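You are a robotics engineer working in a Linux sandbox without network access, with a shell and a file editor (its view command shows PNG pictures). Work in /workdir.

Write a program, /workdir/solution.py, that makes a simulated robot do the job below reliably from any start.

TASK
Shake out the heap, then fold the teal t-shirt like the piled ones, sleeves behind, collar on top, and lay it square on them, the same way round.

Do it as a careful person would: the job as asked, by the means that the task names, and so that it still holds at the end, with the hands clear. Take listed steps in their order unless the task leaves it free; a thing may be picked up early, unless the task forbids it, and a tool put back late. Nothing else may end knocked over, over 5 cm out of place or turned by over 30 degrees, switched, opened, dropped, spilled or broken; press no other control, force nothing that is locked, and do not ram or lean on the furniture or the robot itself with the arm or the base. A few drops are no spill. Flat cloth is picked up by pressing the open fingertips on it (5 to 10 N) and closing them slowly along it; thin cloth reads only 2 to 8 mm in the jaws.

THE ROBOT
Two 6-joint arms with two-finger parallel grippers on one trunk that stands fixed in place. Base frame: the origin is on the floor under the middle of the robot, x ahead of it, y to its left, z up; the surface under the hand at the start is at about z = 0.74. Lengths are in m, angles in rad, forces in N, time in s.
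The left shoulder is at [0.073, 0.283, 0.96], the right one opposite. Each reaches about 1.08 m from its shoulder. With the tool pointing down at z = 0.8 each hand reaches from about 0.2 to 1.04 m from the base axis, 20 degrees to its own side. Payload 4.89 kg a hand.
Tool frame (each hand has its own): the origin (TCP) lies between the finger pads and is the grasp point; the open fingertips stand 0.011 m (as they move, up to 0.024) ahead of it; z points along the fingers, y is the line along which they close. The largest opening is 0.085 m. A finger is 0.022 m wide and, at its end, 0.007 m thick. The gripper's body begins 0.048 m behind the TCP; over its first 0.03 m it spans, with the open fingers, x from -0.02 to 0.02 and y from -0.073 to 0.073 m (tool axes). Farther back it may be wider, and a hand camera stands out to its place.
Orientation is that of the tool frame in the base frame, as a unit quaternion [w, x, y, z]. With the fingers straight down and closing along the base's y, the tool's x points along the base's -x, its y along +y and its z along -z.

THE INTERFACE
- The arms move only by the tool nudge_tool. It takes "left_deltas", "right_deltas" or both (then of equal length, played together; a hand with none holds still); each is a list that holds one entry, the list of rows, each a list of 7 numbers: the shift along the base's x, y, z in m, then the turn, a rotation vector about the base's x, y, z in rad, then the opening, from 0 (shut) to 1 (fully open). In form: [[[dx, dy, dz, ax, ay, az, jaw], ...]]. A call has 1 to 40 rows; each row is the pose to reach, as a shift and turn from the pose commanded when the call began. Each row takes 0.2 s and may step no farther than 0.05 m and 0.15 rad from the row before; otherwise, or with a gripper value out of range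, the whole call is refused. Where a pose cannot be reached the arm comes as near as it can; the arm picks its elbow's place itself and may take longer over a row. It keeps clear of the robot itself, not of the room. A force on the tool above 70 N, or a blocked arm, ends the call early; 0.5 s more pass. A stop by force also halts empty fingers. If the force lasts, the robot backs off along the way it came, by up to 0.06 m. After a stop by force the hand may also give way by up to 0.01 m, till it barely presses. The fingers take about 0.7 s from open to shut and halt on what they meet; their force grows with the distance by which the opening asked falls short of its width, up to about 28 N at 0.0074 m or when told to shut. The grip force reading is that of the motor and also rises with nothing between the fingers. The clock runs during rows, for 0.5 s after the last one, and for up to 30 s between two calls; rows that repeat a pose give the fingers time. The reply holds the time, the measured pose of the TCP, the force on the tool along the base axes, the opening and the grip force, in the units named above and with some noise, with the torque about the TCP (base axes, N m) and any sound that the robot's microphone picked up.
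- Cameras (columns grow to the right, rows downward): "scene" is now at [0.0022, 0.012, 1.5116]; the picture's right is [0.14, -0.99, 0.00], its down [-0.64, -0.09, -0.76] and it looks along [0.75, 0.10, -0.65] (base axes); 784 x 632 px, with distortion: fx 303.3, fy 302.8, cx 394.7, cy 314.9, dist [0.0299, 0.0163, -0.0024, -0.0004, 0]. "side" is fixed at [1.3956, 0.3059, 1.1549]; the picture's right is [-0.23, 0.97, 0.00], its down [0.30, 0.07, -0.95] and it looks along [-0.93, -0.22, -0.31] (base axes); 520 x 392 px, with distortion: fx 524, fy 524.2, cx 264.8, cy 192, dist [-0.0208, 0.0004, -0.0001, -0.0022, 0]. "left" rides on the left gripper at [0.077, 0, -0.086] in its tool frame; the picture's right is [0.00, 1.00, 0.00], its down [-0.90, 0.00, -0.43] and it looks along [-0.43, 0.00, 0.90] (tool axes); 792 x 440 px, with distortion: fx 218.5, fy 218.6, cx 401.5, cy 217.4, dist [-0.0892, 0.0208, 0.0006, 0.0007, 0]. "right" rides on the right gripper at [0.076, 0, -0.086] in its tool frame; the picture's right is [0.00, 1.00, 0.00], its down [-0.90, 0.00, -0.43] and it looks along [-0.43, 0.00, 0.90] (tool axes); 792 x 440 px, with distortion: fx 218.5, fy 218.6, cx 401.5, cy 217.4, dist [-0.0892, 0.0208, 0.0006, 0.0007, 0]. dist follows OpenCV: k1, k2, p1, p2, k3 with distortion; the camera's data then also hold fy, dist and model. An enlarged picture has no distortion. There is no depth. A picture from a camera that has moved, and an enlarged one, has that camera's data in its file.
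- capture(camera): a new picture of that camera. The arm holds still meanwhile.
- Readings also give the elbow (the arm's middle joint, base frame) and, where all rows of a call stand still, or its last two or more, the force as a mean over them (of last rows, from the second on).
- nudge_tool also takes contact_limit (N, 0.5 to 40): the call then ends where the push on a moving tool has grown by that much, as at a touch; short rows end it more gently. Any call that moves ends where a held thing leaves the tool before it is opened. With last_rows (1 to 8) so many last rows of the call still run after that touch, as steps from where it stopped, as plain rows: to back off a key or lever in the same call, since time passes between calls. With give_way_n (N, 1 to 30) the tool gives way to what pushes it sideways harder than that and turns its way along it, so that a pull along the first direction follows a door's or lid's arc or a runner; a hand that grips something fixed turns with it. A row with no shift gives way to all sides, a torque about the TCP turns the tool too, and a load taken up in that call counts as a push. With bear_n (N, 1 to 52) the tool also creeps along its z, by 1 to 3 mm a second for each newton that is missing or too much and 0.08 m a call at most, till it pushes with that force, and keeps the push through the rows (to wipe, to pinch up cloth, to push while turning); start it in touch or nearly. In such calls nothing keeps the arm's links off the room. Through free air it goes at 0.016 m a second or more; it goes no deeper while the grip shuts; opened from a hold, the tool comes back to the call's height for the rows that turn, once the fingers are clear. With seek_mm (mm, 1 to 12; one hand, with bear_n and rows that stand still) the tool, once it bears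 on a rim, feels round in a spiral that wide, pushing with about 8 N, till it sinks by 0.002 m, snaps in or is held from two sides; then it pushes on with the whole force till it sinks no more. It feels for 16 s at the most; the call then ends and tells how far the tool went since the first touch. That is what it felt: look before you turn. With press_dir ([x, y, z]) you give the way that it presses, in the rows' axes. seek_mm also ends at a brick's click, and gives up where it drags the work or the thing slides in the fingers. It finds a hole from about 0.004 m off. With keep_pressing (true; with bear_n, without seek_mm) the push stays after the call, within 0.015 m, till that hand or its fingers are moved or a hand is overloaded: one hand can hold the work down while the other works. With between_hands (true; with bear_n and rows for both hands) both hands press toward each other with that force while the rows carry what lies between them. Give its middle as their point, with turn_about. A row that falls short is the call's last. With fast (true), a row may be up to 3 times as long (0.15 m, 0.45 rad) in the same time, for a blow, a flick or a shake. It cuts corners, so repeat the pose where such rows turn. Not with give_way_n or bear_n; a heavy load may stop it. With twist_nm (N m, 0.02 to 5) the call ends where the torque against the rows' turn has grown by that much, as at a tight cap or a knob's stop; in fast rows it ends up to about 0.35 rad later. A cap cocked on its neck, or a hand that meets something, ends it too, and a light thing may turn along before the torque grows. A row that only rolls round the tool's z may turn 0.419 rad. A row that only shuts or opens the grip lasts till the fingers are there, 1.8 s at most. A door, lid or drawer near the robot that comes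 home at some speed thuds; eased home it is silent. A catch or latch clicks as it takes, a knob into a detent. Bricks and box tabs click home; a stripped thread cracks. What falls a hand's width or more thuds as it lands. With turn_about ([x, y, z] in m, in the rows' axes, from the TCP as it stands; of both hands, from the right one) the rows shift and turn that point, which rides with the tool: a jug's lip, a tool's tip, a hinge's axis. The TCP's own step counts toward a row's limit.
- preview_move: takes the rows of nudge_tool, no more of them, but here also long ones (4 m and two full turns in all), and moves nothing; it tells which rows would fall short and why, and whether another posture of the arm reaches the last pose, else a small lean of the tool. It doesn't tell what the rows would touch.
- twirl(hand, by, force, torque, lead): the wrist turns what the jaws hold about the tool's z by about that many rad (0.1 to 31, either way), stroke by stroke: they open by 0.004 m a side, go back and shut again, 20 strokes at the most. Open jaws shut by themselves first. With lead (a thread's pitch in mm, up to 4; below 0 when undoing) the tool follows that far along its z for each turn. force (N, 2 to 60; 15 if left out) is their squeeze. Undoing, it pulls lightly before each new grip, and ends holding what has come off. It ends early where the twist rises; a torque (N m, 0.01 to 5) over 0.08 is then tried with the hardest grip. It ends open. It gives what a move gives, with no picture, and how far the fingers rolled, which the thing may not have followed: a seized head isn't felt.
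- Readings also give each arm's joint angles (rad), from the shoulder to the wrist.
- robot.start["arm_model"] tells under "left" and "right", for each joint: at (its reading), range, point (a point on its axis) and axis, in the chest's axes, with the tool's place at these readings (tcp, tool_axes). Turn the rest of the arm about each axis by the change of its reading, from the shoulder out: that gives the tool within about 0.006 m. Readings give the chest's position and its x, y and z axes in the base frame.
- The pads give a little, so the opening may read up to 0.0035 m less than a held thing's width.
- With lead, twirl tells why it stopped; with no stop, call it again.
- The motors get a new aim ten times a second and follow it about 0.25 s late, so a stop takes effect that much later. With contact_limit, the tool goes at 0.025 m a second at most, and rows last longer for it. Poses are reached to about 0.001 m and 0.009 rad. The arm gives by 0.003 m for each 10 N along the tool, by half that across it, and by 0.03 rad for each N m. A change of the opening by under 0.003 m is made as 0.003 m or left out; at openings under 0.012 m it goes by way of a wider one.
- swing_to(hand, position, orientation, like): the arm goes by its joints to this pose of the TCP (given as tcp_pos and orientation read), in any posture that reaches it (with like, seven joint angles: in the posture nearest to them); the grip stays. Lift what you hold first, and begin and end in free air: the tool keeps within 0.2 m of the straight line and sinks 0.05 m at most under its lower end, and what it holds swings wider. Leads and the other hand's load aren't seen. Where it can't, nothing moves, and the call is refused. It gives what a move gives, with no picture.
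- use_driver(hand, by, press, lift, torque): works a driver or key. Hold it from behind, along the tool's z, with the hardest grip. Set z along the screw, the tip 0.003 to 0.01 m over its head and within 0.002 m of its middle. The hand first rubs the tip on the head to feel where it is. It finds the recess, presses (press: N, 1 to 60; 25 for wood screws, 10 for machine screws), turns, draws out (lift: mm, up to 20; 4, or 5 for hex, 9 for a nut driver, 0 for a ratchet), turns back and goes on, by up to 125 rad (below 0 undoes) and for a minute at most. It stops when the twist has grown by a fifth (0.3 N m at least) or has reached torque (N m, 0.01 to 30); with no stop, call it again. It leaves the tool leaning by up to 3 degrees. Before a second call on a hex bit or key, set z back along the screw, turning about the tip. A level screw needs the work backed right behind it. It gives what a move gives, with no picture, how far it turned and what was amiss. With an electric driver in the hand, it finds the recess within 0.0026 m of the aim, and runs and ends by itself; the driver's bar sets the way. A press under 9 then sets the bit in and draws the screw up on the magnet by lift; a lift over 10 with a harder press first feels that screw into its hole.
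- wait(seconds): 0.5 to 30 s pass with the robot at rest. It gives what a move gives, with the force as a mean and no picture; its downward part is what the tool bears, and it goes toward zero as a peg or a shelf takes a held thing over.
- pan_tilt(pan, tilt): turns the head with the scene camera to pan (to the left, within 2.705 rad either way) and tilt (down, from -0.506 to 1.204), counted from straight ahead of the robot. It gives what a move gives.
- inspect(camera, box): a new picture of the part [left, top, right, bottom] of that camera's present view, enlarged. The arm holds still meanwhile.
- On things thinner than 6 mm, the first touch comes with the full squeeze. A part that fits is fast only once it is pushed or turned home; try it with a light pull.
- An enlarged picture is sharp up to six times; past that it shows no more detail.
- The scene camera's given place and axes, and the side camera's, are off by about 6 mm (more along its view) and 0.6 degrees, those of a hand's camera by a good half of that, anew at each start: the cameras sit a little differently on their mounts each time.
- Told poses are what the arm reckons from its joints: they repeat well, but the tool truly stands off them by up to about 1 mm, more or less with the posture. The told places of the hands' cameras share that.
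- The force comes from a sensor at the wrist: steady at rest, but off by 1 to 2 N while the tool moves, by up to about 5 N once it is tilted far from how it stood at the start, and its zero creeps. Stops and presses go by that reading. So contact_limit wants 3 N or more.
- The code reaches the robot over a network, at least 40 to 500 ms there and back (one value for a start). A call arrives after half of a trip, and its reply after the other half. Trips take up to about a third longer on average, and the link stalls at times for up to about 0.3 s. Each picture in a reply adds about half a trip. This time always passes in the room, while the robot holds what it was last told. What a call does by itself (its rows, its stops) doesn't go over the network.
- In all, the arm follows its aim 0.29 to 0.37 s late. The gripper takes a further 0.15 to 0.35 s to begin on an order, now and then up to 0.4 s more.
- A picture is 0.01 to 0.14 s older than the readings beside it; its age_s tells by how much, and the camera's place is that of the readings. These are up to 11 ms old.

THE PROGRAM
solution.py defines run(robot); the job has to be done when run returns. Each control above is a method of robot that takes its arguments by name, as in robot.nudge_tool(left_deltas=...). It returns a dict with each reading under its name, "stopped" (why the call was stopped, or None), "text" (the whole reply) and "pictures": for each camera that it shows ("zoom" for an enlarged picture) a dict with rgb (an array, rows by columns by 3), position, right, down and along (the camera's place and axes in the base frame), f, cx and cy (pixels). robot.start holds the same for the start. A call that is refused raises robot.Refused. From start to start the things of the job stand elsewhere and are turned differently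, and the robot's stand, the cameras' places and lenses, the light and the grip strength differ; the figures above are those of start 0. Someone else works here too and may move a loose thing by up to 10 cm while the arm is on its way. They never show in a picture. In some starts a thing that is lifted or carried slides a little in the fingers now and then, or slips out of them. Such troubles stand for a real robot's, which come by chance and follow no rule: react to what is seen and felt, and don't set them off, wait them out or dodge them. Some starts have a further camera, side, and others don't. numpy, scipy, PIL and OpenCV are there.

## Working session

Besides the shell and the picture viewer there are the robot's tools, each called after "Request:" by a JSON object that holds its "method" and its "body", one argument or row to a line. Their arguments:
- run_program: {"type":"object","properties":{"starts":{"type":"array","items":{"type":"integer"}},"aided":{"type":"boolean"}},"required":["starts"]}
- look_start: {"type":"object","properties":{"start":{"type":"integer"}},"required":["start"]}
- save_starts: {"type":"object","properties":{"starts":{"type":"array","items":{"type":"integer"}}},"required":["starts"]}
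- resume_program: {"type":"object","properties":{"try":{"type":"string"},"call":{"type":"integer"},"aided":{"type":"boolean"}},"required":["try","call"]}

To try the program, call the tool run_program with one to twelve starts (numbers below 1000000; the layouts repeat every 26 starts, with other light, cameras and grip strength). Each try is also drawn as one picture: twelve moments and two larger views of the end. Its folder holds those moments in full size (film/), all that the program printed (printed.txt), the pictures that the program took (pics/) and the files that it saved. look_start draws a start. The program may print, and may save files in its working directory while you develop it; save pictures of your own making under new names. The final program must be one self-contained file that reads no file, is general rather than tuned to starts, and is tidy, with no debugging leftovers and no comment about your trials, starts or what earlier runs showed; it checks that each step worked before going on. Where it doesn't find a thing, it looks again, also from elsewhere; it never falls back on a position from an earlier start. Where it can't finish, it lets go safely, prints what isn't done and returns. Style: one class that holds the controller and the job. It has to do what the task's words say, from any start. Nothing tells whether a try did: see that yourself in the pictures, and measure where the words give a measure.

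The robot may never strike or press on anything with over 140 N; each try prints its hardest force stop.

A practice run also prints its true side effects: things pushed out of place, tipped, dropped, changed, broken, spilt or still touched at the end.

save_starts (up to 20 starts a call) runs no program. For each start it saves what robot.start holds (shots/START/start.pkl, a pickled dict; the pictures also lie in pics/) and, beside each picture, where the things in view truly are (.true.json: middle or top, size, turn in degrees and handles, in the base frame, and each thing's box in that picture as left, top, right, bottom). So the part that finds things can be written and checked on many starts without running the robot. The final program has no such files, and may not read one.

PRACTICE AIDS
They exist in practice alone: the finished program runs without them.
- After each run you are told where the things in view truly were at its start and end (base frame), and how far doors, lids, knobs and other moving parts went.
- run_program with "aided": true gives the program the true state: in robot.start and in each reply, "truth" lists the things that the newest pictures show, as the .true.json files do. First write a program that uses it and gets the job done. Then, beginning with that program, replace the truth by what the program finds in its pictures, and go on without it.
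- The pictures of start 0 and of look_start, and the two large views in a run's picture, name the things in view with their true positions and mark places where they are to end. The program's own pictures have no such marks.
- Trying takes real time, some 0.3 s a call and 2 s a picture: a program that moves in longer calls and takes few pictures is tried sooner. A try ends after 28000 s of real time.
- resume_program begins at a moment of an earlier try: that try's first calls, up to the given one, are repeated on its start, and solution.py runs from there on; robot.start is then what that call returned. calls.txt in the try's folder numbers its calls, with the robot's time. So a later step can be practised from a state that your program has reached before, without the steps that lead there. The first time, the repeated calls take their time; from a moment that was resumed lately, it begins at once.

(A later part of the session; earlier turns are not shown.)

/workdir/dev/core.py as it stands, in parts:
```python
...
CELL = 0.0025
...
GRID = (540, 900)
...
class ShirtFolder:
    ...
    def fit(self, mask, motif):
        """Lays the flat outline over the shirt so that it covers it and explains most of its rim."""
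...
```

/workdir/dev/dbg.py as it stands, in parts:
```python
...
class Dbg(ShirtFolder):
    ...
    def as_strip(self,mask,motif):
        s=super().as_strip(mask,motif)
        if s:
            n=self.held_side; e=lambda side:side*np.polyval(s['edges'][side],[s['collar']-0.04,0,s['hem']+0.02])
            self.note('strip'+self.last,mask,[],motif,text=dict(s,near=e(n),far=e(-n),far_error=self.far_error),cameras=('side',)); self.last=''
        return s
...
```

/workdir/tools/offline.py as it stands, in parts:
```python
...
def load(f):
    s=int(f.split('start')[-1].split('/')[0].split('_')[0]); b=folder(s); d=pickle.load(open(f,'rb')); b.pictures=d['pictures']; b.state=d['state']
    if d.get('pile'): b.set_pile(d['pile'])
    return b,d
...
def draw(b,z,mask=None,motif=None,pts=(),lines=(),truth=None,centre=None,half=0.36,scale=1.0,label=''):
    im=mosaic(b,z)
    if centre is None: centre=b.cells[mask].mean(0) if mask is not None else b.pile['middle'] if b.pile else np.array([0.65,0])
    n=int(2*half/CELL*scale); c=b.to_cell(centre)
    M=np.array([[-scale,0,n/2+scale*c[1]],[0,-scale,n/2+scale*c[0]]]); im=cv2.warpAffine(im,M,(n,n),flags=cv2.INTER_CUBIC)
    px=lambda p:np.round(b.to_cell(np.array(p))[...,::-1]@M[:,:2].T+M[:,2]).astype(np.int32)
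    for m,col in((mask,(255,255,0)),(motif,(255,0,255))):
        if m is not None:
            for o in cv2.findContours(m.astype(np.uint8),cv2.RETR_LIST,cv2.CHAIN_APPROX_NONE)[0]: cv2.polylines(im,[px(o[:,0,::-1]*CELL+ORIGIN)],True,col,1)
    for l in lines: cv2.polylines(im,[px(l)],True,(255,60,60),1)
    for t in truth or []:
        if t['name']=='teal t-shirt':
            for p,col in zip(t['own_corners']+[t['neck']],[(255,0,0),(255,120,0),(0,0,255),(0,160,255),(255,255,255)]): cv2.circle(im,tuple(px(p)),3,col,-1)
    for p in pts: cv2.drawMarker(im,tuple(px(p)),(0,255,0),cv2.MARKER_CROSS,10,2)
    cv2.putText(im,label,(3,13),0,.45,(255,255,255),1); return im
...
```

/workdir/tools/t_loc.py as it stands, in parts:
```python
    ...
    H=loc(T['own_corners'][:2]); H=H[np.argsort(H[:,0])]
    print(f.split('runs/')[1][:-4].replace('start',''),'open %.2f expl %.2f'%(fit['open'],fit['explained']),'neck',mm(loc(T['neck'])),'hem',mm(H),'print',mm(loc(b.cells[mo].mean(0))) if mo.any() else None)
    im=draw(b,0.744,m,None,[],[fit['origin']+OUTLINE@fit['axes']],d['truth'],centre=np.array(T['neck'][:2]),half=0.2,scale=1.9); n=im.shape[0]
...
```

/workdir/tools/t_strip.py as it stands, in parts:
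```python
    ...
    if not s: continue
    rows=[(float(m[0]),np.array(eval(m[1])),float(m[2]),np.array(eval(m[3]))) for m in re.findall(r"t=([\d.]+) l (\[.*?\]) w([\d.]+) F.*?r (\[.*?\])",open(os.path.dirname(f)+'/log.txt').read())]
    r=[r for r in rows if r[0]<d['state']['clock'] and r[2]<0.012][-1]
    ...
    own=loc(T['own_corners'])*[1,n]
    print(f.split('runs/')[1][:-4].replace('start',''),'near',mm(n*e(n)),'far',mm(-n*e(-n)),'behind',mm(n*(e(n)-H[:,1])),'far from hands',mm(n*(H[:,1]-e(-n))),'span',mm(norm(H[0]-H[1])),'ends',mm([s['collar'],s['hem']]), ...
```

View /workdir/view/a.png

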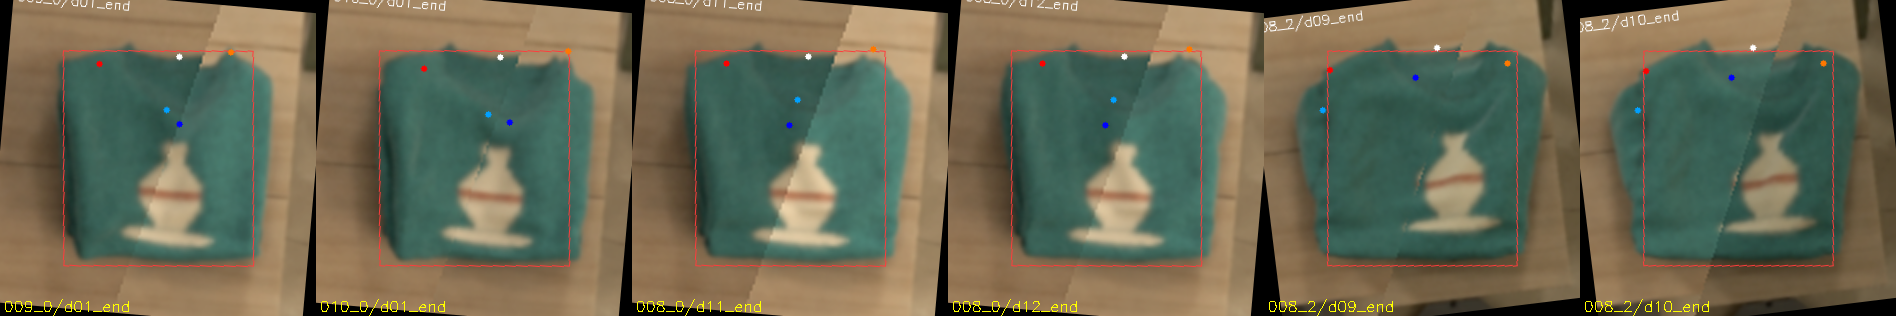

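```bash
cd /workdir/tools; cat offline.py | head -70; cat > t_grip.py <<'E'
from offline import *
import re
# t_grip.py globs : first side folds: where the print and the true neck lay in the fit's axes, and the strip that followed
for f in [f for g in sys.argv[1:] for f in sorted(glob.glob(g))]:
    k=int(os.path.basename(f)[1:3]); g=glob.glob(os.path.dirname(f)+f'/d{k-1:02d}_fit*')
    if not g: continue
    un=lambda m:np.unpackbits(m)[:GRID[0]*GRID[1]].reshape(GRID)>0
    b,d=load(f); s=b.as_strip(un(d['mask']),un(d['motif']))
    if not s: continue
    log=open(os.path.dirname(f)+'/log.txt').read()
    rows=[(float(m[0]),np.array(eval(m[1])),float(m[2]),np.array(eval(m[3]))) for m in re.findall(r"t=([\d.]+) l (\[.*?\]) w([\d.]+) F.*?r (\[.*?\])",log)]
    b0,d0=load(g[0]); mask,motif=un(d0['mask']),un(d0['motif']); fit=b0.fit(mask,motif)
    held=[r for r in rows if d0['state']['clock']<r[0]<d['state']['clock'] and r[2]<0.012]
    L=lambda p:(np.array(p)[...,:2]-fit['origin'])@fit['axes'].T
    G=L([held[0][1],held[0][3]]); G=G[np.argsort(-G[:,1])]; m=np.sign(G[0,0])
    loc=lambda p:(np.array(p)[...,:2]-s['mark'])@s['axes'].T
    H=loc([held[-1][1],held[-1][3]]); H=H[np.argsort(-H[:,0])]; n=int(np.sign(H[:,1].mean())); e=lambda k:np.polyval(s['edges'][k],H[:,0])
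    mm=lambda a:np.round(np.array(a)*1000).astype(int).tolist()
    T=[t for t in d0['truth'] or [] if t['name']=='teal t-shirt']
    print(f.split('runs/')[1][:-4].replace('start',''),'open %.2f'%fit['open'],'grips',mm(G[:,0]*m),'print',mm(L(b0.cells[motif].mean(0))*[m,1]),'area',mm(motif.sum()*CELL**2*10),'neck',mm(L(T[0]['neck'])*[m,1]) if T else '','hem',mm(L(T[0]['own_corners'][:2])[:,0]*m) if T else '','| near',mm(n*e(n)),'hands',mm(n*H[:,1]),'far from hands',mm(n*(H[:,1]-e(-n))))
E
python t_grip.py '../runs/008_start*/d*strip-side*.pkl' '../runs/007_start*/d*strip-side*.pkl'
```

```text
import sys,pickle,glob,time,os; sys.path.insert(0,'/workdir/dev')
from core import *
np.set_printoptions(precision=3,suppress=True,linewidth=200,legacy='1.25')
L=pickle.load(open('/workdir/dev/layouts.pkl','rb'))
class R:
    class Refused(Exception): pass
def folder(s,cls=ShirtFolder):
    r=R(); r.start=pickle.load(open(f'/workdir/shots/{s%26}/start.pkl','rb')); b=cls(r); l=L[s%26]
    loc=b.cells@l['axes'].T; b.table=np.minimum(loc-l['limits'][:,0],l['limits'][:,1]-loc).min(-1); b.clutter=np.zeros(GRID,bool); b.clutter[-1,-1]=True
    b.set_pile(dict(middle=l['pile'],turn=l['yaw']+np.pi/2,width=0.21,length=0.235,z=0.773,top=0.781)); return b
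def load(f):
    s=int(f.split('start')[-1].split('/')[0].split('_')[0]); b=folder(s); d=pickle.load(open(f,'rb')); b.pictures=d['pictures']; b.state=d['state']
    if d.get('pile'): b.set_pile(d['pile'])
    return b,d
def mosaic(b,z):
    im=np.zeros((*GRID,3),np.uint8); best=np.full(GRID,9.)
    for c,p in b.pictures.items():
        col,seen=b.from_above(p,z); d=norm(b.cells-p['position'][:2])+(c=='scene'); take=seen&(d<best); im[take]=col[take].clip(0,255); best[take]=d[take]
    return (255*(im/255.)**0.8).astype(np.uint8)
def draw(b,z,mask=None,motif=None,pts=(),lines=(),truth=None,centre=None,half=0.36,scale=1.0,label=''):
    im=mosaic(b,z)
    if centre is None: centre=b.cells[mask].mean(0) if mask is not None else b.pile['middle'] if b.pile else np.array([0.65,0])
    n=int(2*half/CELL*scale); c=b.to_cell(centre)
    M=np.array([[-scale,0,n/2+scale*c[1]],[0,-scale,n/2+scale*c[0]]]); im=cv2.warpAffine(im,M,(n,n),flags=cv2.INTER_CUBIC)
    px=lambda p:np.round(b.to_cell(np.array(p))[...,::-1]@M[:,:2].T+M[:,2]).astype(np.int32)
    for m,col in((mask,(255,255,0)),(motif,(255,0,255))):
        if m is not None:
            for o in cv2.findContours(m.astype(np.uint8),cv2.RETR_LIST,cv2.CHAIN_APPROX_NONE)[0]: cv2.polylines(im,[px(o[:,0,::-1]*CELL+ORIGIN)],True,col,1)
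    for l in lines: cv2.polylines(im,[px(l)],True,(255,60,60),1)
    for t in truth or []:
        if t['name']=='teal t-shirt':
            for p,col in zip(t['own_corners']+[t['neck']],[(255,0,0),(255,120,0),(0,0,255),(0,160,255),(255,255,255)]): cv2.circle(im,tuple(px(p)),3,col,-1)
    for p in pts: cv2.drawMarker(im,tuple(px(p)),(0,255,0),cv2.MARKER_CROSS,10,2)
    cv2.putText(im,label,(3,13),0,.45,(255,255,255),1); return im
def sheet(rows,name='a',width=1900):
    z=np.zeros_like(rows[0][0]); per=min(max(map(len,rows)),width//z.shape[1])
    rows=[r[i:i+per] for r in rows for i in range(0,len(r),per)]
    out=np.vstack([np.hstack(r+[z]*(per-len(r))) for r in rows]); cv2.imwrite(f'/workdir/view/{name}.png',out[:,:,::-1]); print(out.shape)
008_0/d08_strip-side open 0.94 grips [98, 97] print [2, -166] area 80 neck [15, 1] hem [-171, 145] | near [89, 90] hands [77, 81] far from hands [185, 195]
008_10/d08_strip-side open 0.83 grips [97, 97] print [-2, -171] area 75 neck [0, -5] hem [-92, 140] | near [94, 98] hands [76, 77] far from hands [202, 193]
008_13/d07_strip-side open 0.90 grips [97, 98] print [6, -165] area 80 neck [4, 0] hem [-136, 181] | near [79, 91] hands [72, 77] far from hands [195, 199]
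008_17/d12_strip-side open 0.80 grips [97, 97] print [10, -176] area 69 neck [8, 7] hem [-109, 163] | near [96, 94] hands [80, 75] far from hands [218, 199]
008_2/d07_strip-side open 0.91 grips [97, 97] print [15, -159] area 74 neck [11, 2] hem [-149, 174] | near [70, 80] hands [58, 71] far from hands [205, 212]
008_20/d08_strip-side open 0.85 grips [97, 97] print [23, -162] area 67 neck [2, -2] hem [-128, 142] | near [78, 86] hands [69, 75] far from hands [191, 191]
008_35/d07_strip-side open 0.93 grips [98, 98] print [3, -169] area 79 neck [-2, 3] hem [184, -137] | near [81, 96] hands [73, 84] far from hands [194, 201]
008_5/d08_strip-side open 0.87 grips [98, 97] print [4, -170] area 89 neck [-3, 10] hem [-165, 174] | near [84, 92] hands [85, 85] far from hands [196, 194]
008_9/d07_strip-side open 0.90 grips [97, 98] print [1, -174] area 83 neck [0, -4] hem [166, -92] | near [90, 101] hands [76, 84] far from hands [197, 198]
007_0/d08_strip-side open 0.90 grips [88, 89] print [5, -165] area 80 neck [2, -1] hem [-176, 157] | near [69, 91] hands [73, 86] far from hands [156, 188]
007_10/d07_strip-side open 0.88 grips [88, 89] print [4, -170] area 78 neck [2, -4] hem [-73, 127] | near [88, 84] hands [86, 71] far from hands [184, 161]
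007_2/d07_strip-side open 0.94 grips [87, 88] print [5, -170] area 78 neck [-4, 3] hem [-149, 161] | near [74, 81] hands [76, 75] far from hands [183, 176]
007_35/d10_strip-sideA open 0.87 grips [90, 90] print [6, -155] area 81 neck [0, -34] hem [-162, 143] | near [74, 110] hands [87, 109] far from hands [153, 196]
007_6/d08_strip-side open 0.82 grips [88, 89] print [1, -157] area 82 neck [16, 7] hem [-169, 134] | near [93, 83] hands [81, 75] far from hands [179, 175]
007_9/d07_strip-side open 0.87 grips [88, 87] print [8, -161] area 86 neck [14, -11] hem [153, -133] | near [79, 72] hands [92, 75] far from hands [196, 165]
```

```bash
cd /workdir/runs; grep -h "^end\|^pile" 009_start0/log.txt 010_start0/log.txt | cut -c1-300; for s in 0 2 5 9 10 13 20 35; do echo == $s; grep -h "^end\|^pile" 008_start$s/log.txt | cut -c1-250; done; cd ../tools; python t_pack.py '../runs/008_start*/d*end*.pkl' | cut -c1-200; cat 010_start0/printed.txt 2>/dev/null
```

```text
end {'shift': [0.005, -0.01], 'jut': [[0.024, 0.021], [0.005, 0.023]]}
end {'shift': [0.004, -0.014], 'jut': [[0.024, 0.016], [0.006, 0.027]]}
== 0
pile {'middle': [0.667, -0.176], 'width': 0.196, 'length': 0.214, 'turn': 0.077, 'filled': 0.992, 'z': 0.772, 'top': 0.782}
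pile {'middle': [0.667, -0.176], 'width': 0.196, 'length': 0.213, 'turn': 0.077, 'filled': 0.992, 'z': 0.772, 'top': 0.782}
end {'shift': [0.004, -0.009], 'jut': [[0.025, 0.028], [0.005, 0.03]]}
end {'shift': [0.004, -0.009], 'jut': [[0.025, 0.025], [0.005, 0.029]]}
== 2
pile {'middle': [0.471, -0.215], 'width': 0.197, 'length': 0.219, 'turn': -0.161, 'filled': 0.992, 'z': 0.772, 'top': 0.782}
pile {'middle': [0.471, -0.215], 'width': 0.197, 'length': 0.219, 'turn': -0.157, 'filled': 0.993, 'z': 0.772, 'top': 0.782}
end {'shift': [0.01, 0.002], 'jut': [[0.025, 0.032], [0.004, 0.037]]}
end {'shift': [0.009, 0.003], 'jut': [[0.025, 0.032], [0.006, 0.034]]}
== 5
pile {'middle': [0.411, 0.135], 'width': 0.203, 'length': 0.214, 'turn': -0.087, 'filled': 0.996, 'z': 0.769, 'top': 0.779}
pile {'middle': [0.412, 0.135], 'width': 0.203, 'length': 0.214, 'turn': -0.087, 'filled': 0.997, 'z': 0.769, 'top': 0.779}
end {'shift': [0.011, -0.002], 'jut': [[0.031, 0.041], [0.003, 0.025]]}
end {'shift': [0.01, -0.003], 'jut': [[0.03, 0.037], [0.003, 0.024]]}
== 9
pile {'middle': [0.691, -0.489], 'width': 0.205, 'length': 0.215, 'turn': -0.231, 'filled': 0.992, 'z': 0.773, 'top': 0.783}
pile {'middle': [0.691, -0.489], 'width': 0.205, 'length': 0.215, 'turn': -0.229, 'filled': 0.992, 'z': 0.773, 'top': 0.783}
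end {'shift': [0.006, 0.003], 'jut': [[0.014, 0.03], [0.005, 0.022]]}
end {'shift': [0.006, 0.003], 'jut': [[0.014, 0.025], [0.006, 0.021]]}
== 10
pile {'middle': [0.662, -0.156], 'width': 0.202, 'length': 0.222, 'turn': -0.096, 'filled': 0.991, 'z': 0.772, 'top': 0.782}
pile {'middle': [0.662, -0.156], 'width': 0.202, 'length': 0.222, 'turn': -0.1, 'filled': 0.991, 'z': 0.772, 'top': 0.782}
end {'shift': [0.004, -0.001], 'jut': [[0.023, 0.029], [0.003, 0.037]]}
end {'shift': [0.004, -0.002], 'jut': [[0.021, 0.029], [0.003, 0.029]]}
== 13
pile {'middle': [0.51, -0.203], 'width': 0.199, 'length': 0.218, 'turn': -0.124, 'filled': 0.991, 'z': 0.772, 'top': 0.782}
pile {'middle': [0.51, -0.203], 'width': 0.198, 'length': 0.217, 'turn': -0.124, 'filled': 0.992, 'z': 0.772, 'top': 0.782}
end {'shift': [-0.002, -0.005], 'jut': [[0.029, 0.017], [0.005, 0.025]]}
end {'shift': [-0.002, -0.005], 'jut': [[0.029, 0.017], [0.006, 0.021]]}
== 20
pile {'middle': [0.556, -0.361], 'width': 0.198, 'length': 0.218, 'turn': 0.133, 'filled': 0.993, 'z': 0.772, 'top': 0.782}
pile {'middle': [0.556, -0.361], 'width': 0.198, 'length': 0.218, 'turn': 0.142, 'filled': 0.992, 'z': 0.772, 'top': 0.782}
end {'shift': [-0.003, 0.006], 'jut': [[0.018, 0.03], [0.008, 0.026]]}
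end {'shift': [-0.003, 0.005], 'jut': [[0.018, 0.028], [0.008, 0.026]]}
== 35
pile {'middle': [0.69, -0.492], 'width': 0.202, 'length': 0.215, 'turn': -0.222, 'filled': 0.993, 'z': 0.772, 'top': 0.782}
pile {'middle': [0.69, -0.492], 'width': 0.201, 'length': 0.215, 'turn': -0.222, 'filled': 0.993, 'z': 0.772, 'top': 0.782}
end {'shift': [0.008, 0.001], 'jut': [[0.009, 0.021], [0.013, 0.027]]}
end {'shift': [0.008, 0.001], 'jut': [[0.009, 0.02], [0.014, 0.021]]}
008_0/d11_end fold [[-112, -113], [-109, 97]] open [[119, -111], [102, 122]] W [210, 232] L 231 hem [[108, 73], [124, -94]] slv [[38, 2], [67, -8]] neck [116, -20] top 32
008_0/d12_end fold [[-112, -113], [-109, 97]] open [[119, -111], [110, 112]] W [210, 223] L 231 hem [[108, 73], [124, -94]] slv [[38, 2], [67, -8]] neck [116, -20] top 32
008_10/d11_end fold [[-113, -118], [-108, 123]] open [[117, -139], [112, 120]] W [241, 260] L 230 hem [[112, 120], [121, -129]] slv [[51, 3], [64, 126]] neck [121, -32] top 24
008_10/d12_end fold [[-113, -118], [-108, 123]] open [[117, -139], [112, 125]] W [241, 265] L 230 hem [[112, 125], [121, -129]] slv [[51, 3], [63, 125]] neck [121, -32] top 24
008_13/d09_end fold [[-112, -110], [-110, 102]] open [[110, -125], [114, 109]] W [212, 234] L 226 hem [[115, 102], [115, -73]] slv [[84, 3], [59, 59]] neck [126, -6] top 59
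008_13/d10_end fold [[-111, -110], [-110, 102]] open [[109, -120], [114, 109]] W [212, 229] L 225 hem [[114, 100], [115, -72]] slv [[84, 4], [59, 59]] neck [126, -5] top 58
008_2/d09_end fold [[-108, -114], [-108, 109]] open [[110, -138], [100, 106]] W [223, 244] L 218 hem [[100, 105], [108, -97]] slv [[92, 8], [55, 113]] neck [126, -17] top 32
008_2/d10_end fold [[-108, -113], [-109, 109]] open [[110, -136], [100, 105]] W [222, 241] L 219 hem [[99, 105], [108, -97]] slv [[92, 8], [54, 114]] neck [126, -17] top 33
008_20/d10_end fold [[-109, -100], [-119, 99]] open [[92, -122], [106, 107]] W [198, 229] L 225 hem [[105, 99], [88, -110]] slv [[60, 23], [58, 89]] neck [114, -7] top 40
008_20/d11_end fold [[-109, -100], [-119, 99]] open [[92, -122], [107, 105]] W [198, 227] L 226 hem [[106, 99], [88, -110]] slv [[60, 23], [58, 88]] neck [114, -7] top 41
008_35/d09_end fold [[-117, -105], [-98, 106]] open [[78, -104], [116, 116]] W [210, 220] L 233 hem [[73, 22], [28, -80]] slv [[30, -24], [55, -15]] neck [108, 1] top 37
008_35/d10_end fold [[-117, -105], [-98, 106]] open [[80, -103], [116, 117]] W [210, 219] L 233 hem [[73, 22], [28, -80]] slv [[30, -24], [56, -15]] neck [108, 1] top 38
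008_5/d11_end fold [[-100, -116], [-100, 109]] open [[100, -140], [108, 143]] W [226, 283] L 208 hem [[119, 102], [109, -118]] slv [[83, -42], [86, 23]] neck [137, 19] top 30
008_5/d12_end fold [[-100, -116], [-100, 109]] open [[99, -139], [109, 135]] W [226, 274] L 209 hem [[120, 103], [108, -118]] slv [[83, -42], [86, 23]] neck [134, 17] top 33
008_9/d10_end fold [[-112, -99], [-104, 111]] open [[80, -112], [104, 127]] W [210, 239] L 216 hem [[102, 33], [62, -72]] slv [[58, -64], [41, -12]] neck [113, 30] top 38
008_9/d11_end fold [[-112, -99], [-105, 112]] open [[82, -110], [103, 125]] W [211, 236] L 215 hem [[102, 33], [62, -71]] slv [[58, -63], [41, -12]] neck [113, 29] top 38
(948, 1896, 3)
```

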